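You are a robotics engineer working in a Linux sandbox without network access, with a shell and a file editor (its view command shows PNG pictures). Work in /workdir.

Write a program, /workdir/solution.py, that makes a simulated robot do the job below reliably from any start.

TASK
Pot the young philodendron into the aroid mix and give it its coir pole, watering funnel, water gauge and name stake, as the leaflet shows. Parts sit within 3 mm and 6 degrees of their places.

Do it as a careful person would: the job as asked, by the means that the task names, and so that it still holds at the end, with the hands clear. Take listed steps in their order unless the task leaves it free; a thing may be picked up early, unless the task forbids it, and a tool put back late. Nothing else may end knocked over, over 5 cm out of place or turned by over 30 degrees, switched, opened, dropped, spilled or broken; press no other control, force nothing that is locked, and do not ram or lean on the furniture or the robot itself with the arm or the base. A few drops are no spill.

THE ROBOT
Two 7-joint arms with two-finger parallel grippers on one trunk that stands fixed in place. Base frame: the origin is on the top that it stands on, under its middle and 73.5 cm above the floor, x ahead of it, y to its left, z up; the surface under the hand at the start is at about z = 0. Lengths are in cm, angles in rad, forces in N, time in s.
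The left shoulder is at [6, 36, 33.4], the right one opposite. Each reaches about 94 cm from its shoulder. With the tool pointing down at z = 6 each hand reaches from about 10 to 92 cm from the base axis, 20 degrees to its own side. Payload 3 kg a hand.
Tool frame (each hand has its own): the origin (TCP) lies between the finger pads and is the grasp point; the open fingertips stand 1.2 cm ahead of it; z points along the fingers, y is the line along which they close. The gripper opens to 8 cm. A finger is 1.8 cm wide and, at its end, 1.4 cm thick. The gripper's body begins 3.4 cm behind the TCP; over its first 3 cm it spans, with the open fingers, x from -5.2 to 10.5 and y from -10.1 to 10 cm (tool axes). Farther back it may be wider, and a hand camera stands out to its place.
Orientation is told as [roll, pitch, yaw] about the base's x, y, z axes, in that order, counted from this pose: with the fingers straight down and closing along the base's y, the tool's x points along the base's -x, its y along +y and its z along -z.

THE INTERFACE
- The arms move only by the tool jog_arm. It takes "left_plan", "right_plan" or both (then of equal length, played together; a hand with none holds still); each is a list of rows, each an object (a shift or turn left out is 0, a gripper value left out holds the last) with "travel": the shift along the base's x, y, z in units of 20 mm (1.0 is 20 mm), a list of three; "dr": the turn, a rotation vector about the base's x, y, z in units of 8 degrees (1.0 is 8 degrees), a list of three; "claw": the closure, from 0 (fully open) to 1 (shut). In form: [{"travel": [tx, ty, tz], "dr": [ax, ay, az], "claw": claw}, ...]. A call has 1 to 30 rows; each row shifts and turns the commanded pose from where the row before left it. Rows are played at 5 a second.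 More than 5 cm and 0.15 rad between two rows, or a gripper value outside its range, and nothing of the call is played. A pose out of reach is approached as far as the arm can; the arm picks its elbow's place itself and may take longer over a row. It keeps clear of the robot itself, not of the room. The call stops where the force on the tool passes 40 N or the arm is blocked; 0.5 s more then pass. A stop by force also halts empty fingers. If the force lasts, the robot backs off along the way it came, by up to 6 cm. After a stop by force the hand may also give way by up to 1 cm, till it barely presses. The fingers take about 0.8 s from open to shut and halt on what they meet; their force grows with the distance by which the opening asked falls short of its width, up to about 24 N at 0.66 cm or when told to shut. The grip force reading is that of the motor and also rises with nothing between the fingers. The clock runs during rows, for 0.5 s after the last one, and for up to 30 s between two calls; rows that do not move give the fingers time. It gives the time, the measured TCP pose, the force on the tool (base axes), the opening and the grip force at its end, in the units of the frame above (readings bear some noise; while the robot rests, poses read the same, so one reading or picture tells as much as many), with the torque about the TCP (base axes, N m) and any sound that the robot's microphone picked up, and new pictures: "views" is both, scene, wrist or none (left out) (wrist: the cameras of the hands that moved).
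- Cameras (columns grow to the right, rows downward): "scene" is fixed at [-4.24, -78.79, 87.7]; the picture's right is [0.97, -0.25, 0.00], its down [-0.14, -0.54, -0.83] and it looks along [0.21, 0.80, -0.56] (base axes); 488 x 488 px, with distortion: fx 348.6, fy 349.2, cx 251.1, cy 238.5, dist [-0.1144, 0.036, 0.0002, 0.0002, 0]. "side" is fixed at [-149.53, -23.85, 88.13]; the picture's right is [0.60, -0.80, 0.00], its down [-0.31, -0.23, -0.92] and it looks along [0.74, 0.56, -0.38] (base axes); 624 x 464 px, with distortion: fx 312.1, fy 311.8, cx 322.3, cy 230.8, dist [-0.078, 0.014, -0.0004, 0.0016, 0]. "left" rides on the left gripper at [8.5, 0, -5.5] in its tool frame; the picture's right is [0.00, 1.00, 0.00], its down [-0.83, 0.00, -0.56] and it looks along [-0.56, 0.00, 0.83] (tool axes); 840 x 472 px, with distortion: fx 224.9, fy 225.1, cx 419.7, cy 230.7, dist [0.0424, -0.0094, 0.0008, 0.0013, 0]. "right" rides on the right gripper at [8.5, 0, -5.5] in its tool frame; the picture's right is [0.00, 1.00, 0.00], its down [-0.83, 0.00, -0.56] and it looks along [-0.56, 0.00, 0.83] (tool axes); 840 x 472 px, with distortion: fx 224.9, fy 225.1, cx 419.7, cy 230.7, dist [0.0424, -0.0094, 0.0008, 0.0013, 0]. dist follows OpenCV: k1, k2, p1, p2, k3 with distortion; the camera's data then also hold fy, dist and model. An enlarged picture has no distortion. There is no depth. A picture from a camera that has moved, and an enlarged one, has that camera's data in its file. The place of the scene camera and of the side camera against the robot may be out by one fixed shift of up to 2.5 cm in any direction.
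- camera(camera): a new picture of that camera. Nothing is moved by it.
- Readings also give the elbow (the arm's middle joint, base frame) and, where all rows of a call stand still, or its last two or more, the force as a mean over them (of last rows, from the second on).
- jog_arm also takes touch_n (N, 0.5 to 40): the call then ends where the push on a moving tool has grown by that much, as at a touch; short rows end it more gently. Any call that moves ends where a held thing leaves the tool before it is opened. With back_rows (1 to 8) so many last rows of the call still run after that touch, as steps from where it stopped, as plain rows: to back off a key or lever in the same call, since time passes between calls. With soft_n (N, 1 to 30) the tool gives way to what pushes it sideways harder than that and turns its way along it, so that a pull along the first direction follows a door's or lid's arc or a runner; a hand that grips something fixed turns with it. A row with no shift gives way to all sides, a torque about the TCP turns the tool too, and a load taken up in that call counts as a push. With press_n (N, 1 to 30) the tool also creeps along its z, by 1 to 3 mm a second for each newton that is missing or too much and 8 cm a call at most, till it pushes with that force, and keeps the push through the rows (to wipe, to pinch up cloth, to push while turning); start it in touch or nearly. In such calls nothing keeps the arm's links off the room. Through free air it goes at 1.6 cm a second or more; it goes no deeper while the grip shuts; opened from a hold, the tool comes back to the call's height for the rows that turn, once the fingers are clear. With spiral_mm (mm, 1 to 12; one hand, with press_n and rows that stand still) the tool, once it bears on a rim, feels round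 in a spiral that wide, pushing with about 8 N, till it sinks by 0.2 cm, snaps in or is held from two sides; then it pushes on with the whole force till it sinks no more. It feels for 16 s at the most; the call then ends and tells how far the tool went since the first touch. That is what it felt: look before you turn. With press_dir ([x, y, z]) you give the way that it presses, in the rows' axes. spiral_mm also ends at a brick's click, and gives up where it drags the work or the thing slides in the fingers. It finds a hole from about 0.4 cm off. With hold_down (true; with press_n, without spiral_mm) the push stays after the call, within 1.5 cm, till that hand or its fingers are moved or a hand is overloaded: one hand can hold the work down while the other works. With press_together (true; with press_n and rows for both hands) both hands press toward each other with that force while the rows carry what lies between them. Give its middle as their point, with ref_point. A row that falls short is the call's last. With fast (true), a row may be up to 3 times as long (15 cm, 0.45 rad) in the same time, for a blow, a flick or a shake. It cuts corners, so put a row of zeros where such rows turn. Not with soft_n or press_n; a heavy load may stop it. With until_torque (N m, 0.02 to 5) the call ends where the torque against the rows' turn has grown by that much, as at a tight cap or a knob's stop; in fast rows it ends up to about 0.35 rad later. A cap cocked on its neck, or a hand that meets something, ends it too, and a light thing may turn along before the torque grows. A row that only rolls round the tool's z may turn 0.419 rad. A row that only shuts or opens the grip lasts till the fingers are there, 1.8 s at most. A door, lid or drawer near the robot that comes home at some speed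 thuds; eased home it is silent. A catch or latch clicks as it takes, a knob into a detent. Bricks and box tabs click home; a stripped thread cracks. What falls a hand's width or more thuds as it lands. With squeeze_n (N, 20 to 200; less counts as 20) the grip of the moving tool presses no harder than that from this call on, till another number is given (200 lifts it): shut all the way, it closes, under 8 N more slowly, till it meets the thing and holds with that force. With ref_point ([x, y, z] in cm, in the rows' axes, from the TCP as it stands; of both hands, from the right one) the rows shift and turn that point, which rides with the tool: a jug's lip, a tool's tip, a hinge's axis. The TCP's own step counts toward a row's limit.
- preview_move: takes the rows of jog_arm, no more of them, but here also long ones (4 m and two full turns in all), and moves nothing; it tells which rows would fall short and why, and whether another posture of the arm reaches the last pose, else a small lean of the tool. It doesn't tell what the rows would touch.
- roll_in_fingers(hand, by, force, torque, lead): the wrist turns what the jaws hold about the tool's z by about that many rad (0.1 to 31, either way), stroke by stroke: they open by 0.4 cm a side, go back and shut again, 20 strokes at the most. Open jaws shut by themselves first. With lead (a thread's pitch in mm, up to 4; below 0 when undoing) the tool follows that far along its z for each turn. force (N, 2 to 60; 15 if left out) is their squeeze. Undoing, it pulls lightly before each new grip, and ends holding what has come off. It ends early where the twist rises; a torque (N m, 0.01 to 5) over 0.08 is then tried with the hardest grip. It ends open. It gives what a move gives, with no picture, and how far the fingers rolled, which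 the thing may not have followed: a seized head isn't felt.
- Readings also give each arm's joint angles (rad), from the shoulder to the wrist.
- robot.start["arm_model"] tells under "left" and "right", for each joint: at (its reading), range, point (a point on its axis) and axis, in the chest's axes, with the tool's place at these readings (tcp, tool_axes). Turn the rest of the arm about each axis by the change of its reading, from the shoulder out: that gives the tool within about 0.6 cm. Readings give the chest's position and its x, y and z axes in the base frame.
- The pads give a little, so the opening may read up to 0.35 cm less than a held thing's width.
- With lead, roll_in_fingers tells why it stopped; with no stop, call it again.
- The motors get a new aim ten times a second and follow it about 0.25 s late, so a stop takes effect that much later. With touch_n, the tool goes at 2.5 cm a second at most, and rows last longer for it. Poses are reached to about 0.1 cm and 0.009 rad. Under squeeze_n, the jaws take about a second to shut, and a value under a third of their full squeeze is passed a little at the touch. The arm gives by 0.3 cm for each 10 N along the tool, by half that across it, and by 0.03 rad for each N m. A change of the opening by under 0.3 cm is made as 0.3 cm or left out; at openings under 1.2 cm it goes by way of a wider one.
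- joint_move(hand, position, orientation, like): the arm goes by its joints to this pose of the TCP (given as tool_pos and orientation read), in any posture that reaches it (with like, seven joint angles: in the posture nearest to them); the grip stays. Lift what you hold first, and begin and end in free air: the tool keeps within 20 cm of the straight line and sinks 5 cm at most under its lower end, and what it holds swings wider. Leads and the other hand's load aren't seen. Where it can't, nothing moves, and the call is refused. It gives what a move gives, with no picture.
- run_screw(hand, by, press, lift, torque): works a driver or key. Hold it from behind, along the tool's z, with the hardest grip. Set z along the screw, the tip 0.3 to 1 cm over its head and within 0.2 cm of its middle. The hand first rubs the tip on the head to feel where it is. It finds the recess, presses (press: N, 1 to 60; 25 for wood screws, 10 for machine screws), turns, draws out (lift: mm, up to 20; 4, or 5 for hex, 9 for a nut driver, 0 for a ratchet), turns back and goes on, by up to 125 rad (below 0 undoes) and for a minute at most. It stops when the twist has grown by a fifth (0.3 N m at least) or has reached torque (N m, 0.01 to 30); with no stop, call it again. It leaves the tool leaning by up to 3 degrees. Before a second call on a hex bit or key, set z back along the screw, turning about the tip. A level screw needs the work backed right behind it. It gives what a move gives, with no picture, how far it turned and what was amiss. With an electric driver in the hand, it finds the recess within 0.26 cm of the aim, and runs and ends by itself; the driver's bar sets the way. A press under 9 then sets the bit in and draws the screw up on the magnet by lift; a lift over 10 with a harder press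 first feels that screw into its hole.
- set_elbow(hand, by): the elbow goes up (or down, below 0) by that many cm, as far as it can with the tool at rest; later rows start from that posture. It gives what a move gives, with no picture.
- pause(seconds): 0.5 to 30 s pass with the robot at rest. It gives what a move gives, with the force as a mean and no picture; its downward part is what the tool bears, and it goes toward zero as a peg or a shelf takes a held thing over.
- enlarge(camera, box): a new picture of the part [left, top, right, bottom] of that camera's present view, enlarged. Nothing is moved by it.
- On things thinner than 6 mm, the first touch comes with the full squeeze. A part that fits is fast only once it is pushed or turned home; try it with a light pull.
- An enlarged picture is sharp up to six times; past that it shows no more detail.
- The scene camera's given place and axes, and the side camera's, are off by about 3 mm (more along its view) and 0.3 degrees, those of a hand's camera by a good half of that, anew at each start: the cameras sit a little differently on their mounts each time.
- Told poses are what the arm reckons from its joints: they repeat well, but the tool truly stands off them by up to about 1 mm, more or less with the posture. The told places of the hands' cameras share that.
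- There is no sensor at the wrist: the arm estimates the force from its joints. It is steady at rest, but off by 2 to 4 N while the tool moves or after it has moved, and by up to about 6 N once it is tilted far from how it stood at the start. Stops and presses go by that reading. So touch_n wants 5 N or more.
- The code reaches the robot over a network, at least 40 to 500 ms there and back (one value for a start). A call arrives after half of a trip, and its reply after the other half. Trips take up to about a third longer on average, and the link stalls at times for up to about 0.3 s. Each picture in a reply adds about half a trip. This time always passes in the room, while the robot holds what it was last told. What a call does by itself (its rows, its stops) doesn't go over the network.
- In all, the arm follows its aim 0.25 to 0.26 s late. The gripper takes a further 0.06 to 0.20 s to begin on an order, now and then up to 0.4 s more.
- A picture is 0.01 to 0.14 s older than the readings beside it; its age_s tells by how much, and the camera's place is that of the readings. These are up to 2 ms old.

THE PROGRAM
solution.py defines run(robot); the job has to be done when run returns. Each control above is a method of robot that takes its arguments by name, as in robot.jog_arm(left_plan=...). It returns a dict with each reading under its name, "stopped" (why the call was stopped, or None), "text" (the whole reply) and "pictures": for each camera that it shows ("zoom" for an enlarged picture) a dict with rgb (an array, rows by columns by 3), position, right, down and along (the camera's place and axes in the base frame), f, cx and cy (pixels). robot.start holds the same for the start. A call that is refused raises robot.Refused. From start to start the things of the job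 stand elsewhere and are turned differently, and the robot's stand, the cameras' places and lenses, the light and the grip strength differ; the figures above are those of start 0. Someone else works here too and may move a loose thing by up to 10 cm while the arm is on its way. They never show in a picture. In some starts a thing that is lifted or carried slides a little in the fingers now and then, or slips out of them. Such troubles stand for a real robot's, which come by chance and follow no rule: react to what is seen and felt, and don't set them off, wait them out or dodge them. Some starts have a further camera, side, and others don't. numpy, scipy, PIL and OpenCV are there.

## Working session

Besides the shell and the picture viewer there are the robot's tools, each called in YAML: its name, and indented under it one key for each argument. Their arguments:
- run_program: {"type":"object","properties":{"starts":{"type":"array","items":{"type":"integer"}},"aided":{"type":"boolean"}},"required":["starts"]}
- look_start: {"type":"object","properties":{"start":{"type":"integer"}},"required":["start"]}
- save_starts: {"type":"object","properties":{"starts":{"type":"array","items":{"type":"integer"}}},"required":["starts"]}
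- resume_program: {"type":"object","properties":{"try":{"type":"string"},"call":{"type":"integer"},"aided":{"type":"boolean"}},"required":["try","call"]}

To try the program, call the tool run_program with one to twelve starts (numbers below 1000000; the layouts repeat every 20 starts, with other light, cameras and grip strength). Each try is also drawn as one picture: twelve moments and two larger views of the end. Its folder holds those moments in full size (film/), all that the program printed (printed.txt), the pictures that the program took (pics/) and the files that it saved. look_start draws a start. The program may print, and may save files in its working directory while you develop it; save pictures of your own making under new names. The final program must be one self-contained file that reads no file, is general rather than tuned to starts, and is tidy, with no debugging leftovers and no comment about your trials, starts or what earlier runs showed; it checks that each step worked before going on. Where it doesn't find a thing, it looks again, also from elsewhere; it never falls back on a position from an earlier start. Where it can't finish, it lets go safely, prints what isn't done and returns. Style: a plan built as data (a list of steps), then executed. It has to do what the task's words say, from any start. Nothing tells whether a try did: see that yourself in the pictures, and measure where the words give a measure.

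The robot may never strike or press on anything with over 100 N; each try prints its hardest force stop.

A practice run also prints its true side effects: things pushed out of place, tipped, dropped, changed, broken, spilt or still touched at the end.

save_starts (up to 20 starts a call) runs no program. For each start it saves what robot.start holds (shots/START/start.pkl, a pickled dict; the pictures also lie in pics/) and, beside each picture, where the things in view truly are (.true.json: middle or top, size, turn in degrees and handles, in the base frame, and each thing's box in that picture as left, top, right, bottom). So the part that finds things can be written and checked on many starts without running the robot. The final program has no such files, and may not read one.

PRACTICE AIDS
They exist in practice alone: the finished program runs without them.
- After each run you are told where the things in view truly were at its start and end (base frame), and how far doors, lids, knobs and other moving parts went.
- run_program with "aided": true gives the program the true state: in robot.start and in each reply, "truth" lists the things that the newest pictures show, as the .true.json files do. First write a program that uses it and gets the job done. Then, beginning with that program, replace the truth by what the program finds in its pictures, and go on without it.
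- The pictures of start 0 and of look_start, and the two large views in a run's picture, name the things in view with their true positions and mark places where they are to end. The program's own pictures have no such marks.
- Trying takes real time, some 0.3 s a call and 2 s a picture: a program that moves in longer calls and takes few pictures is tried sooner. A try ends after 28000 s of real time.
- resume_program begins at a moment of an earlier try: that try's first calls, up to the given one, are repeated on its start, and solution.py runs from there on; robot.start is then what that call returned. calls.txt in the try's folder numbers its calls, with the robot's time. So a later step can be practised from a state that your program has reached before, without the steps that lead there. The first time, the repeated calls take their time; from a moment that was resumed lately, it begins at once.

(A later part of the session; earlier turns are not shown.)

```bash
cd /workdir && ls dev dev/src runs | head -120 && wc -l dev/src/*.py && cat dev/build.sh dev/ed.py
```

```text
dev:
base.py
build.sh
cal.pkl
cal_old.pkl
col.pkl
d2.py
data.py
ed.py
fake.py
geo.py
joint.py
layouts.pkl
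m0.npy
mont.py
src
t_blocks.py
t_cal.py
t_col.py
t_col2.py
t_det.py
t_f.py
t_hand.py
t_hand2.py
t_hand3.py
t_held.py
t_ik.py
t_joint1.py
t_joint2.py
t_pad.py
t_par.py
t_parts.py
t_ph.py
t_place.py
t_plan.py
t_s2.py
t_self.py
t_sight.py
t_stakeface.py
t_stem.py
t_stk.py
t_sure.py
t_surv.py

dev/src:
1_geometry.py
2_shapes.py
3_vision.py
4_hand.py
5_bench.py
6_scout.py
7_job.py
old
x_exp.py
x_spy.py

runs:
003_start0
004_start0
005_start0
006_start18
007_start15
008_start15
009_start15
010_start6
011_start4
012_start0
012_start5
013_start16
014_start16
014_start3
015_start1
015_start2
015_start3
015_start4
015_start6
015_start7
016_start2
017_start2
018_start2
019_start0
019_start1
019_start3
019_start4
019_start5
019_start6
020_start0
020_start10
020_start3
020_start7
020_start8
020_start9
   94 dev/src/1_geometry.py
  212 dev/src/2_shapes.py
  350 dev/src/3_vision.py
  236 dev/src/4_hand.py
  193 dev/src/5_bench.py
  179 dev/src/6_scout.py
  185 dev/src/7_job.py
   14 dev/src/x_exp.py
   90 dev/src/x_spy.py
 1553 total
#!/bin/bash
cd /workdir/dev/src
if [ "$1" = final ]; then cat [1-9]_*.py > /workdir/solution.py; else cat [1-9]_*.py x_spy.py $1 > /workdir/solution.py; fi
python -m py_compile /workdir/solution.py && wc -l /workdir/solution.py
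def edit(p,*pairs):
    p='/workdir/dev/src/'+p; s=open(p).read()
    for a,b in pairs:
        assert s.count(a)==1,(p,a,s.count(a)); s=s.replace(a,b)
    open(p,'w').write(s)
```

```bash
cd /workdir && cat dev/src/1_geometry.py dev/src/2_shapes.py
```

```text
"""Pots a young philodendron and fits its water gauge, name stake, coir pole and funnel.

Lengths are in cm and angles in rad. A pose is a 4 x 4 matrix; a stance is the tool's
[x, y, z, roll, pitch, yaw], with the yaw counted on past half a turn as the wrist does.
"""
import copy
import math
from collections import deque, namedtuple

import cv2
import numpy as np
from scipy.spatial.transform import Rotation

DEG = math.pi / 180
FINGERS_DOWN = np.diag([-1.0, 1.0, -1.0, 1.0])


class Trouble(Exception):
    """A try at a step did not work out."""


class Hopeless(Exception):
    """The job can't be finished."""


# ---------------------------------------------------------------- geometry

def pose(x=0.0, y=0.0, z=0.0, roll=0.0, pitch=0.0, yaw=0.0):
    matrix = np.eye(4)
    matrix[:3, :3] = Rotation.from_euler('xyz', [roll, pitch, yaw]).as_matrix()
    matrix[:3, 3] = x, y, z
    return matrix


def nudge(step):
    """The pose of a shift and a rotation vector."""
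    matrix = np.eye(4)
    matrix[:3, :3] = cv2.Rodrigues(np.array(step[3:], float))[0]
    matrix[:3, 3] = step[:3]
    return matrix


def inverse(matrix):
    return np.linalg.inv(matrix)


def moved(matrix, points):
    """Points carried by a pose, or by each of a stack of poses."""
    return points @ np.swapaxes(matrix[..., :3, :3], -1, -2) + matrix[..., None, :3, 3]


def tilt(matrix):
    return math.acos(np.clip(matrix[2, 2], -1, 1))


def heading(matrix):
    return math.atan2(matrix[1, 0] - matrix[0, 1], matrix[0, 0] + matrix[1, 1])


def wrapped(angle, around=0.0):
    return (angle - around + math.pi) % math.tau - math.pi + around


def apart(a, b):
    return float(np.linalg.norm(a[:3, 3] - b[:3, 3]))


def tool_poses(stances):
    stances = np.atleast_2d(stances)
    matrices = np.tile(np.eye(4), (len(stances), 1, 1))
    matrices[:, :3, :3] = Rotation.from_euler('xyz', stances[:, 3:]).as_matrix()
    matrices[:, :3, 3] = stances[:, :3]
    return matrices @ FINGERS_DOWN


def gulf(a, b):
    """The largest difference between two stances, a turn counted at 10 cm from its axis."""
    return (np.abs(a - b) * (1, 1, 1, 10, 10, 10)).max()


def raised(stance, by):
    return stance + np.array([0, 0, by, 0, 0, 0])


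def backed(stance, by):
    """The stance drawn back along the fingers."""
    return stance - np.r_[by * tool_poses(stance)[0, :3, 2], 0, 0, 0]


def lattice(low, high, spacing):
    """Points on the faces of a box."""
    axes = [np.linspace(a, b, max(2, math.ceil((b - a) / spacing) + 1)) for a, b in zip(low, high)]
    points = np.stack(np.meshgrid(*axes), -1).reshape(-1, 3)
    return points[(np.isclose(points, low) | np.isclose(points, high)).any(1)]


# ---------------------------------------------------------------- the things

Piece = namedtuple('Piece', 'colour points bulk sharp', defaults=(True,))

# A grip: the point held, how far ahead of the TCP it lies, the tool's headings and its liked, least
# and most pitch (degrees, in the thing's axes), the opening to come and go with, the width held,
# and how far the thing twists between the pads as it is lifted.
Grip = namedtuple('Grip', 'point ahead headings pitches opening release width twist', defaults=(0,))

ANY_HEADING = tuple(range(0, 360, 15))


class Shape:
    """A thing as convex pieces, with z up from its foot.

    Its mark is a colour and a radius to spot it by; falls are the headings it can tip over to; blur is
    the least slide between the fingers that a picture can tell. A hollow thing goes over a peg.
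    """

    def __init__(self, name, pieces, mark=None, grips=(), falls=(0,), blur=0.1,
                 is_round=False, is_soft=False, is_hollow=False):
        self.name, self.pieces, self.mark, self.grips, self.falls, self.blur = name, pieces, mark, grips, falls, blur
        self.is_round, self.is_soft, self.is_hollow = is_round, is_soft, is_hollow
        self.points = np.concatenate([piece.points for piece in pieces])
        self.middle = (self.points.min(0) + self.points.max(0)) / 2

    def above(self, height):
        """The shape without what lies under a height."""
        pieces = [piece._replace(points=np.maximum(piece.points, (-99, -99, height)))
                  for piece in self.pieces if piece.points[:, 2].max() > height]
        return Shape(self.name, pieces, self.mark, is_round=self.is_round)

    def skin(self):
        halves = [np.split(piece.points, 2) for piece in self.pieces]
        return np.concatenate([np.linspace(*pair, 7).reshape(-1, 3) for pair in halves])


def drum(colour, low, high, radius, top_radius=None, at=(0.0, 0.0)):
    """An upright cylinder or cone; a disc where low and high are the same."""
    top_radius = top_radius or radius
    turn = np.linspace(0, math.tau, 48 if radius > 3 else 32, endpoint=False)
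    rings = [np.stack([at[0] + r * np.cos(turn), at[1] + r * np.sin(turn), np.full(len(turn), h)], 1)
             for h, r in sorted({(low, radius), (high, top_radius)})]
    bulk = [(*at, low + (high - low) * t, radius + (top_radius - radius) * t)
            for t in np.linspace(0, 1, math.ceil((high - low) / 2) + 1)]
    return Piece(colour, np.concatenate(rings), np.array(bulk))


def block(colour, low, high, size, at=(0.0, 0.0)):
    corners = np.array([(at[0] + sx * size[0] / 2, at[1] + sy * size[1] / 2, h)
                        for h in sorted({low, high}) for sx in (-1, 1) for sy in (-1, 1)])
    bulk = np.unique(lattice(corners.min(0), corners.max(0), 2.0), axis=0)
    return Piece(colour, corners, np.c_[bulk, np.full(len(bulk), 0.2)])


def stalk(start, end, radius):
    ring = drum('stalk', 0, 0, radius).points[::4]
    bulk = np.c_[np.linspace(start, end, 4), np.full(4, radius)]
    return Piece('stalk', np.r_[ring + start, ring + end], bulk)


def leaf(base, tip, side, arch):
    along = np.linspace(0, 1, 12)[:, None] ** 1.3
    rib = base + along * np.subtract(tip, base) + np.sin(math.pi * along) * arch
    half = np.abs(np.sin(math.pi * along ** 0.61)) ** 0.85 * side
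    rim = np.concatenate([rib + half, (rib - half)[1:-1]])
    return Piece('leaf', rim, np.c_[rim[1::2], np.full(len(rim[1::2]), 0.3)])


SOIL_HEIGHT = 8.53
BOARD_THICKNESS = 0.9

PLANTER = Shape('planter', (
    drum('glaze', 0, 9.08, 6.5, 7.5)._replace(sharp=False),
    drum('rim', 9.08, 9.08, 7.5),
    drum('soil', 9.1, 9.1, 6.98),
    drum('hole', 8.5, 8.5, 2.31, at=(0, -3.1)),
    drum('white', SOIL_HEIGHT, SOIL_HEIGHT, 0.96, at=(4.8, 1.6)),
    drum('hole', SOIL_HEIGHT, SOIL_HEIGHT, 0.61, at=(4.8, 1.6)),
    block('white', SOIL_HEIGHT, SOIL_HEIGHT, (1.73, 0.95), at=(-4.7, 1.2)),
    block('hole', SOIL_HEIGHT, SOIL_HEIGHT, (1.21, 0.46), at=(-4.7, 1.2)),
    drum('green', 8.5, 8.93, 2.0, at=(0, 3.4)),
    drum('green', 8.93, 10.85, 0.7, at=(0, 3.4)),
), ('soil', 5.0))

PLANT = Shape('philodendron', (
    drum('pot', 0, 4.74, 1.97, 2.38),
    drum('soil', 4.74, 4.74, 2.24),
    stalk((0.03, -0.25, 4.6), (-0.04, -0.1, 9.63), 0.32),
    leaf((-0.01, -1.69, 9.4), (-1.05, -5.8, 9.86), (1.64, -0.56, 0.06), (-0.27, -0.07, 0.04)),
    leaf((1.24, -0.92, 10.47), (4.65, -3.28, 10.91), (0.89, 1.37, 0.01), (0.24, -0.11, 0.34)),
    leaf((-1.23, -0.62, 10.88), (-5.38, -1.94, 12.36), (0.46, -1.65, 0.02), (-0.12, 0.1, 0.55)),
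    leaf((0.13, -0.34, 12.73), (0.62, -3.57, 15.13), (1.27, 0.19, 0.07), (-0.06, 0.02, 0.44)),
), ('leaf', 2.5), (
    Grip((0.25, -1.5, 13.7), 0, (282,), (10, -5, 20), 4.4, 4.0, 2.6, -5.5),
    Grip((0.25, -1.5, 13.7), 0, (282, 102), (10, -50, 50), 4.4, 4.0, 2.6, -5.5),
    Grip((0, -0.17, 7.0), 0, tuple(range(50, 135, 8)), (55, 40, 70), 3.0, 3.0, 0.6),
), falls=ANY_HEADING[::2], is_soft=True)

GAUGE = Shape('water gauge', (
    drum('white', 0, 2.66, 0.59),
    drum('white', 2.66, 3.47, 1.01),
    drum('clear', 3.47, 7.5, 0.81),
    drum('red', 4.26, 4.87, 0.5),
), ('red', 0.5), (
    Grip((0, 0, 6.4), 0, ANY_HEADING, (10, -50, 55), 4.0, 3.0, 1.6),
    Grip((0, 0, 5.5), 1.0, ANY_HEADING, (-45, -55, -35), 4.0, 3.0, 1.6),
), is_round=True)

STAKE = Shape('name stake', (
    block('bamboo', 0, 5.0, (1.2, 0.42)),
    block('bamboo', 5.0, 7.1, (3.5, 0.42)),
), ('bamboo', 1.0), (
    Grip((-0.3, 0, 6.2), 0, (0, 180), (20, -55, 60), 2.4, 1.6, 0.42),
    Grip((0, 0, 5.0), 1.87, (90, 270), (-45, -45, -45), 5.4, 4.8, 3.6),
), falls=(90,), blur=0.35)

POLE = Shape('pole section', (
    drum('coir', 0, 6.95, 2.15),
    drum('clay', 6.95, 6.95, 2.14),
    drum('green', 6.95, 8.86, 0.7),
), ('coir', 2.0), (
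    Grip((0, 0, 5.9), 0, ANY_HEADING, (10, -55, 55), 6.8, 5.6, 4.2),
), is_round=True, is_hollow=True)

FUNNEL = Shape('funnel', (
    drum('green', 0, 2.45, 1.58),
    drum('green', 2.45, 4.79, 1.6, 2.58),
    drum('shade', 4.79, 4.79, 2.26),
), ('green', 2.0), (
    Grip((0, 0, 1.85), 0, ANY_HEADING, (0, -5, 5), 7.4, 7.0, 3.2),
    Grip((0, 0, 4.7), 0.35, ANY_HEADING, (15, -50, 50), 7.6, 6.6, 5.15),
    Grip((0, 0, 1.2), 0.2, ANY_HEADING, (130, 120, 140), 5.4, 4.6, 3.2),
), is_round=True, is_hollow=True)

HOLDER = Shape('stake holder', (block('wood', 0, 2.55, (5.0, 3.0)),), ('wood', 1.5))
REST = Shape('drilled block', (block('wood', 0, 2.55, (4.0, 4.0)), drum('hole', 2.55, 2.55, 0.7)), ('wood', 1.5))
BOARD = Shape('board', (block('board', 0, 0, (88.0, 32.5)),))
PLANTER_TOP = Shape('planter top', PLANTER.pieces[1:2])
IN_HOLDER = (pose(z=0.4), 2.15)


class Seat(namedtuple('Seat', 'base offset depth')):
    """A place on another thing, and how deep a part goes in or on there."""

    @property
    def at(self):
        return self.base.at @ self.offset


class Thing:
    """A shape, the pose of its foot and, if it has one, its seat."""

    def __init__(self, shape, at, seat=None):
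        self.shape, self.at, self.seat = shape, at, seat

    @property
    def points(self):
        return moved(self.at, self.shape.points)

    @property
    def middle(self):
        return moved(self.at, self.shape.middle[None])[0]

    @property
    def showing(self):
        """The shape without what is sunk in its seat."""
        return self.shape.above(self.seat.depth) if self.seat and not self.shape.is_hollow else self.shape

    @property
    def fallen(self):
        return tilt(self.at) > 10 * DEG

    def misfit(self):
        """How far the thing is off its seat, where 1 is the most that is let pass."""
        off = inverse(self.seat.at) @ self.at
        shift = moved(off, self.shape.middle[None])[0] - self.shape.middle
        turn = 0 if self.shape.is_round else abs(heading(off))
        return max(math.hypot(*shift[:2]) / 0.45, abs(shift[2]) / 0.35, tilt(off) / (5 * DEG), turn / (4 * DEG))

    def hides(self, other, eye):
        """Whether this thing would be in front, where it and another show at the same spot."""
        if self.seat and self.seat.base is other:
            return True
        if other.seat and other.seat.base is self:
            return False
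        return np.linalg.norm(self.middle - eye) < np.linalg.norm(other.middle - eye)

    def columns(self):
        """Rows of x, y, top and radius: what a hand coming from above has to miss."""
        bulk = np.concatenate([piece.bulk for piece in self.shape.pieces])
        points = moved(self.at, bulk[:, :3])
        points[:, 2] += bulk[:, 3] * math.sin(tilt(self.at))
        return np.c_[points, bulk[:, 3]]


# ---------------------------------------------------------------- the plan

# A step: the part, what it goes on, its place in that thing's axes, and how deep it goes in or on.
Step = namedtuple('Step', 'part shape base offset depth')

PLAN = (
    Step('philodendron', PLANT, 'planter', pose(0, -3.12, 5.6), 2.9),
    Step('water gauge', GAUGE, 'planter', pose(4.8, 1.6, 5.8), 2.75),
    Step('name stake', STAKE, 'planter', pose(-4.7, 1.2, 5.6), 2.95),
    Step('first pole section', POLE, 'planter', pose(0, 3.4, 9.0), 2.0),
    Step('second pole section', POLE, 'first pole section', pose(z=7.0), 2.0),
    Step('third pole section', POLE, 'second pole section', pose(z=7.0), 2.0),
    Step('funnel', FUNNEL, 'third pole section', pose(z=7.0), 2.0),
)
```

```bash
cd /workdir && cat dev/src/3_vision.py
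```

```text
# ---------------------------------------------------------------- seeing

# Logs of red / green, blue / green and brightness, each against the board's; then their spreads.
COLOURS = {
    'board': (0.00, -0.01, -0.10, 0.012, 0.025, 0.35),
    'table': (0.26, -0.24, -0.15, 0.02, 0.03, 0.30),
    'wood': (0.255, -0.185, -0.20, 0.025, 0.04, 0.38),
    'bamboo': (0.205, -0.24, -0.15, 0.03, 0.06, 0.38),
    'white': (0.07, 0.08, 0.05, 0.028, 0.03, 0.38),
    'clear': (0.04, 0.06, -0.20, 0.04, 0.03, 0.25),
    'red': (0.59, 0.05, -0.42, 0.18, 0.05, 0.30),
    'coir': (0.29, -0.18, -1.10, 0.05, 0.07, 0.32),
    'clay': (0.38, -0.16, -0.96, 0.045, 0.05, 0.36),
    'pot': (0.21, -0.045, -1.05, 0.07, 0.06, 0.42),
    'soil': (0.26, -0.02, -0.95, 0.10, 0.075, 0.45),
    'hole': (0.17, 0.03, -1.60, 0.08, 0.12, 0.60),
    'leaf': (-0.50, -0.73, -1.05, 0.16, 0.30, 0.38),
    'stalk': (-0.16, -0.56, -1.27, 0.07, 0.15, 0.30),
    'green': (-0.30, -0.19, -0.87, 0.085, 0.07, 0.40),
    'shade': (-0.43, -0.26, -1.40, 0.12, 0.08, 0.35),
    'rim': (-0.42, 0.16, -0.27, 0.085, 0.03, 0.25),
    'glaze': (-0.19, 0.02, -0.58, 0.07, 0.03, 0.28),
}
UNSEEN = 0.2


def camera_pose(picture):
    matrix = np.eye(4)
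    matrix[:3, :3] = np.stack([picture['right'], picture['down'], picture['along']], 1)
    matrix[:3, 3] = picture['position']
    return matrix


def fill(canvas, pixels, value):
    """Paints the convex hull of some pixels and gives the indices of its corners."""
    pixels = np.clip(pixels, -4000, 4000).astype(np.float32)
    corners = cv2.convexHull(pixels, returnPoints=False)[:, 0]
    cv2.fillConvexPoly(canvas, np.round(pixels[corners] * 16).astype(np.int32), value, shift=4)
    return corners


class View:
    """An enlarged picture from a hand's camera."""

    def __init__(self, picture, hand):
        self.hand = hand
        self.told = camera_pose(picture)
        self.focal = picture['f']
        self.centre = np.array([picture['cx'], picture['cy']])
        self.rgb = picture['rgb'].astype(np.float32)
        self.likenesses = {}
        self.hidden = np.zeros(self.rgb.shape[:2], np.uint8)
        for low, high in hand_boxes(hand.width)[:5]:
            corners = lattice(np.maximum(low, (-9, -99, -6)), high, 99)
            fill(self.hidden, self.pixels(moved(inverse(hand.lens), corners)), 1)
        self.hidden = cv2.dilate(self.hidden, np.ones((5, 5), np.uint8), iterations=1 + int(self.focal / 300))

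    @property
    def camera(self):
        return self.told @ self.hand.correction

    def pixels(self, points):
        """Where points given in the camera's axes show."""
        return points[..., :2] / np.maximum(points[..., 2:], 0.5) * self.focal + self.centre

    def cover(self, things):
        """This view without the part that these things take up."""
        view = copy.copy(self)
        view.likenesses = {}
        for thing in things:
            seen = inverse(self.camera) @ thing.at
            mask = np.zeros_like(self.hidden)
            for piece in thing.showing.pieces:
                points = moved(seen, piece.points)
                if points[:, 2].min() > 1:
                    fill(mask, self.pixels(points), 1)
            view.hidden = view.hidden | cv2.dilate(mask, np.ones((7, 7), np.uint8))
        return view

    def shows(self, points):
        """The share of some points that is in the picture and not hidden."""
        pixels = np.round(self.pixels(moved(inverse(self.camera), points))).astype(int)
        pixels = pixels[((pixels >= 0) & (pixels < self.hidden.shape[::-1])).all(1)]
        return (self.hidden[pixels[:, 1], pixels[:, 0]] == 0).sum() / len(points)

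    def board_colour(self):
        """The middle colour of all that is grey-green in the picture."""
        logs = np.log(cv2.GaussianBlur(self.rgb, (0, 0), 2.0) + 5)[self.hidden == 0]
        tint = logs[:, (0, 2)] - logs[:, 1:2]
        middle, wide = np.array([-0.04, -0.16]), np.array([0.11, 0.14])
        for _ in range(3):
            near = (np.abs(tint - middle) < wide).all(1)
            if near.sum() < 2000:
                return None
            middle, wide = np.median(tint[near], axis=0), np.array([0.03, 0.05])
        return np.median(logs[near], axis=0)

    def paint(self, shape, seen, corner=(0, 0), size=None, shrink=1):
        """A map of which piece shows where (counted from 1), and each piece's outline."""
        eye = inverse(seen)[2, 3]
        order = sorted(range(len(shape.pieces)), key=lambda i: (
            shape.pieces[i].colour != 'clear', i if shape.pieces[i].points[-1, 2] < eye else 99 - i))
        labels = np.zeros(self.hidden.shape if size is None else size[::-1], np.uint8)
        outlines = {}
        for i in order:
            points = shape.pieces[i].points
            pixels = (self.pixels(moved(seen, points)) + 0.5) / shrink - 0.5 - corner
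            outlines[i] = points[fill(labels, pixels, i + 1)]
        return labels, outlines

    def ray(self, pixel, height):
        """The point at a height that shows at a pixel."""
        way = self.camera[:3, :3] @ np.r_[(pixel - self.centre) / self.focal, 1]
        return self.camera[:3, 3] + way * (height - self.camera[2, 3]) / min(way[2], -0.05)

    def likeness(self, colour, shrink):
        """For each pixel of the shrunk picture, how well the colour explains it, from 0 to 1."""
        if shrink not in self.likenesses:
            small = cv2.resize(cv2.GaussianBlur(self.rgb, (0, 0), 1.0), None, fx=1 / shrink, fy=1 / shrink,
                               interpolation=cv2.INTER_AREA)
            logs = np.log(small + 5) - self.hand.board_colour
            tint = np.dstack([logs[..., 0] - logs[..., 1], logs[..., 2] - logs[..., 1], logs.mean(2)])
            odds = np.array([-np.log(model[3:]).sum() - 4 * np.log1p((((tint - model[:3]) / model[3:]) ** 2).sum(2) / 5)
                             for model in COLOURS.values()])
            maps = np.exp(0.4 * (odds - odds.max(0))).astype(np.float32)
            maps[:, cv2.resize(self.hidden, small.shape[1::-1], interpolation=cv2.INTER_NEAREST) > 0] = UNSEEN
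            self.likenesses[shrink] = dict(zip(COLOURS, maps))
        return self.likenesses[shrink][colour]

    def spots(self, colour, radius, level):
        """Pixels at the middle of patches of a colour that are about that wide, the clearest first."""
        size = radius * self.focal / (self.camera[2, 3] - level - 3)
        shrink = 2 if size < 20 else 4
        likeness = self.likeness(colour, shrink)
        near, far = (cv2.GaussianBlur(likeness, (0, 0), k * size / shrink) for k in (0.6, 2.0))
        patch = near - far
        window = np.ones((2 * int(size / shrink) + 1,) * 2, np.uint8)
        rows, columns = np.nonzero((patch == cv2.dilate(patch, window)) & (patch > 0.1))
        order = np.argsort(-patch[rows, columns])
        return np.c_[columns, rows][order] * shrink + (shrink - 1) / 2

    def match(self, shape, at, slack):
        """How well the colours show a shape within slack (cm) of a pose, and where they show it best."""
        seen = inverse(self.camera) @ at
        points = moved(seen, shape.points)
        if points[:, 2].min() < 1.5:
            return 0.0, at
        scale = self.focal / points[:, 2].mean()
        pixels = self.pixels(points)
        shrink = 2 if np.ptp(pixels, axis=0).max() < 200 else 4
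        band, play = max(2, round(0.5 * scale / shrink)), math.ceil(slack * scale / shrink)
        limit = np.array(self.hidden.shape[::-1])
        if (pixels.max(0) < 0).any() or (pixels.min(0) > limit).any():
            return 0.0, at
        pixels = np.clip(pixels, -limit, 2 * limit)
        corner = np.floor(pixels.min(0) / shrink).astype(int) - band - 1
        size = np.ceil(pixels.max(0) / shrink).astype(int) + band + 2 - corner
        labels = self.paint(shape, seen, corner, size, shrink)[0]
        around = (cv2.dilate(labels, np.ones((2 * band + 1,) * 2, np.uint8)) > 0) & (labels == 0)
        colours = [piece.colour for piece in shape.pieces]
        crop = np.array([[1, 0, play - corner[0]], [0, 1, play - corner[1]]], float)
        scores, weights = np.zeros((2 * play + 1,) * 2), 1e-6
        for colour in set(colours):
            inside = np.array([False] + [other == colour for other in colours])[labels]
            if inside.sum() > 3:
                template = (inside / inside.sum() - around / max(1, around.sum())).astype(np.float32)
                part = cv2.warpAffine(self.likeness(colour, shrink), crop, (size + 2 * play).tolist(),
                                      flags=cv2.INTER_NEAREST, borderValue=UNSEEN)
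                scores += math.sqrt(inside.sum()) * cv2.matchTemplate(part, template, cv2.TM_CCORR)
                weights += math.sqrt(inside.sum())
        shift = np.array(np.unravel_index(scores.argmax(), scores.shape)[::-1]) - play
        middle = moved(at, shape.middle[None])[0]
        step = self.ray(self.pixels(moved(seen, shape.middle[None])[0]) + shift * shrink, middle[2]) - middle
        return scores.max() / weights, pose(*step) @ at

    def contour(self, shape, seen):
        """Points of the thing on the edges that should show, with their pixels and normals."""
        labels, outlines = self.paint(shape, seen)
        colours = np.array([''] + [piece.colour for piece in shape.pieces])
        rank = np.zeros(len(colours), int)
        rank[np.array(list(outlines)) + 1] = np.arange(1, len(colours))
        size = np.array(labels.shape[::-1])
        found = []
        for i, corners in outlines.items():
            if not shape.pieces[i].sharp or len(corners) < 3:
                continue
            ring = np.r_[corners, corners[:1]]
            sides = np.diff(self.pixels(moved(seen, ring)), axis=0)
            lengths = np.linalg.norm(sides, axis=1) + 1e-9
            ends = np.cumsum(lengths)
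            along = np.linspace(0, ends[-1], int(np.clip(ends[-1] / 5, 24, 150)), endpoint=False) + 0.1
            side = np.minimum(np.searchsorted(ends, along), len(ends) - 1)
            share = 1 - (ends[side] - along) / lengths[side]
            points = ring[side] + share[:, None] * (ring[side + 1] - ring[side])
            pixels = self.pixels(moved(seen, points))
            normals = sides[side][:, ::-1] * (1, -1) / lengths[side, None]
            keep = ((pixels > 4) & (pixels < size - 5)).all(1)
            points, pixels, normals = points[keep], pixels[keep], normals[keep]
            inner, outer = (np.round(pixels + step * normals).astype(int).T[::-1] for step in (-1.5, 2.5))
            inside, outside = labels[tuple(inner)], labels[tuple(outer)]
            keep = (inside == i + 1) & (rank[outside] < rank[i + 1]) & (colours[outside] != colours[i + 1])
            keep &= self.hidden[tuple(outer)] + self.hidden[tuple(inner)] == 0
            found.append(np.c_[points, pixels, normals, np.full(len(points), i)][keep])
        return np.split(np.concatenate(found + [np.zeros((0, 8))]), (3, 5, 7), axis=1)

    def edges(self, pixels, normals, reach):
        """How far out along each normal the picture's edge lies, and how clear it is."""
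        step = max(0.5, reach / 8)
        across = np.arange(-13, 14) * step
        tangents = normals[:, ::-1] * (1, -1)
        spots = (pixels[:, None, None] + across[:, None, None] * normals[:, None, None]
                 + np.arange(-3, 4)[:, None] * max(1.0, step * 0.7) * tangents[:, None, None])
        spots = spots.reshape(len(pixels), -1, 2).astype(np.float32)
        smooth = cv2.GaussianBlur(self.rgb, (0, 0), max(0.7, step * 0.7))
        profile = cv2.remap(smooth, spots, None, cv2.INTER_LINEAR, borderMode=cv2.BORDER_REPLICATE)
        profile = np.log(profile.reshape(len(pixels), len(across), 7, 3).mean(2) + 25)
        change = sum(weight * (profile[:, 4 + k:23 + k] - profile[:, 4 - k:23 - k])
                     for k, weight in ((1, 0.3), (2, 0.35), (3, 0.2), (4, 0.1)))
        grey = change.mean(2, keepdims=True)
        strength = np.sqrt(grey[..., 0] ** 2 + 3 * ((change - grey) ** 2).sum(2))
        middle = strength[:, 1:-1]
        peaks = middle * ((middle >= strength[:, :-2]) & (middle >= strength[:, 2:]))
        best = (peaks * np.exp(-0.5 * (across[5:-5] / (0.7 * reach)) ** 2)).argmax(1)
        rows = np.arange(len(pixels))
        before, peak, after = (strength[rows, best + k] for k in range(3))
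        offset = across[5 + best] + step * np.clip(0.5 * (after - before) / (2 * peak - before - after + 1e-6), -1, 1)
        clarity = peaks[rows, best]
        return offset, clarity ** 2 / (clarity ** 2 + 0.08 ** 2)


Fit = namedtuple('Fit', 'values support')


def fit_edges(views, shape, seen, values, spread, reach=0.35, rounds=6):
    """Moves a model's outline onto the edges in the pictures.

    seen(values, view) is the pose of the shape in a view's camera. The values are held near
    their first guess by their spread. Edges are sought within reach (cm), then ever closer.
    """
    first, values, spread = np.array(values, float), np.array(values, float), np.array(spread, float)
    support = 0.0
    for turn in range(rounds):
        slopes, offsets, weights, scales = [], [], [], []
        for view in views:
            now = seen(values, view)
            points, pixels, normals, _ = view.contour(shape, now)
            if len(points) < 5:
                continue
            size = view.focal / np.median(moved(now, points)[:, 2])
            span = max(4.0, size * max(0.09, reach * 0.6 ** turn))
            offset, weight = view.edges(pixels, normals, span)
            trials = [view.pixels(moved(seen(values + 1e-4 * unit, view), points)) for unit in np.eye(len(values))]
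            slopes.append(np.einsum('knd,nd->nk', (np.array(trials) - pixels) / 1e-4, normals))
            offsets.append(offset), weights.append(weight), scales.append(np.full(len(offset), span / 4))
        if not slopes:
            return Fit(values, 0.0)
        slopes, offsets, weights, scales = map(np.concatenate, (slopes, offsets, weights, scales))
        change = np.zeros(len(values))
        for widen in (3, 2, 1.5, 1, 1, 1):
            trust = weights / (1 + ((offsets - slopes @ change) / (scales * widen)) ** 2) ** 1.5
            rows = slopes * (trust / scales ** 2 / 4)[:, None]
            normal = rows.T @ slopes + np.diag(spread ** -2.0)
            change = np.linalg.solve(normal, rows.T @ offsets + (first - values) / spread ** 2)
        values += change
        support = float(trust.mean())
    return Fit(values, support)


def turned(shape, at, turn):
    """A pose turned about the shape's middle by a rotation vector in the base's axes."""
    middle = pose(*moved(at, shape.middle[None])[0])
    return middle @ nudge([0, 0, 0, *turn]) @ inverse(middle) @ at


def grounded(shape, at, level):
    return pose(z=level - moved(at, shape.points)[:, 2].min()) @ at


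def levelled(shape, at):
    """The same pose, but a fallen round thing is counted as rolled so that its y is level."""
    if not shape.is_round or math.sin(tilt(at)) < 0.2:
        return at
    return at @ pose(yaw=math.atan2(-at[2, 1], -at[2, 0]))


def postures(shape, fallen):
    """The ways a shape stands on a level top, or lies after it has tipped over."""
    if not fallen:
        return [pose(yaw=yaw * DEG) for yaw in (ANY_HEADING[:1] if shape.is_round else ANY_HEADING)]
    heights, lying = shape.points[:, 2], [pose(pitch=math.pi)] * (shape is FUNNEL)
    for side in np.radians(shape.falls):
        out = shape.points[:, :2] @ (math.cos(side), math.sin(side))
        angle = np.arctan2(heights, out - out[heights < 0.01].max())[heights > 1].min()
        lying += [pose(pitch=angle, yaw=yaw * DEG) @ pose(yaw=-side) for yaw in ANY_HEADING]
    return lying


def search(view, shape, spot, level, fallen=False):
    """The best pose, and its score, for a shape whose mark shows at a spot."""
    marked = np.concatenate([piece.points for piece in shape.pieces if piece.colour == shape.mark[0]])
    trials = []
    for posture in postures(shape, fallen):
        at = grounded(shape, posture, level)
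        mark = moved(at, marked).mean(0)
        trials.append(view.match(shape, pose(*(view.ray(spot, mark[2]) - mark)) @ at, 1.0 + shape.mark[1] * 0.6))
    axes = np.eye(3) if fallen else np.eye(3)[2:] * (not shape.is_round)
    climbed = []
    for _, at in sorted(trials, key=lambda trial: -trial[0])[:3 if fallen else 1]:
        best = view.match(shape, at, 0.8)
        for step in (10, 10, 5, 5, 2.5) if fallen else (7, 3.5):
            for turn in np.r_[axes, -axes] * step * DEG:
                trial = view.match(shape, grounded(shape, turned(shape, best[1], turn), level), 0.8)
                best = trial if trial[0] > best[0] else best
        climbed.append(best)
    return max(climbed, key=lambda trial: trial[0])


def locate(views, shape, at, spread, reach=0.35):
    """Refines a pose by the edges; spread is its doubt along and about the base's axes."""
    foot = pose(*at[:3, 3])
    rest = inverse(foot) @ at
    fit = fit_edges(views, shape, lambda values, view: inverse(view.camera) @ foot @ nudge(values) @ rest,
                    np.zeros(6), np.maximum(spread, 1e-4), reach)
    return fit.support, levelled(shape, foot @ nudge(fit.values) @ rest)


def locate_held(view, shape, at):
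    """Refines the pose, in the tool's axes, of a thing that can slide and swing between the pads.

    A soft thing is drawn together between them, which is allowed for and then left out.
    """
    def seen(values, _):
        return inverse(view.hand.lens) @ np.diag([1, values[6], 1, 1]) @ nudge(values[:6]) @ at

    def in_plane(values):
        return nudge(values[:6] * (1, 0, 1, 0, 1, 0)) @ at

    squash = min(1.0, view.hand.width / 2.3) if shape.is_soft else 1.0
    spread = (0.3, 0.15, 0.3, 0.1, 0.12, 0.15, 0.1) if shape.is_soft else (0.3, 0.05, 0.3, 0.01, 0.1, 0.01, 1e-4)
    down = -inverse(view.hand.tool)[:3, 2]
    best = fit_edges([view], shape, seen, [0] * 6 + [squash], spread, reach=0.25)
    slid = [(slide, 0) for slide in (0, 0.5, 1, 1.5, 2, 2.5)]
    swung = [(slide, swing) for slide, size in ((0, 0.12), (0.5, 0.25), (1.5, 0.15)) for swing in (size, -size)]
    for slide, swing in slid + swung:
        fit = fit_edges([view], shape, seen, [*slide * down, 0, swing, 0, squash], spread, reach=0.5, rounds=7)
        if fit.support > best.support + 0.04:
            best = fit_edges([view], shape, seen, fit.values, spread, reach=0.25)
    return best.support, in_plane(best.values)
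```

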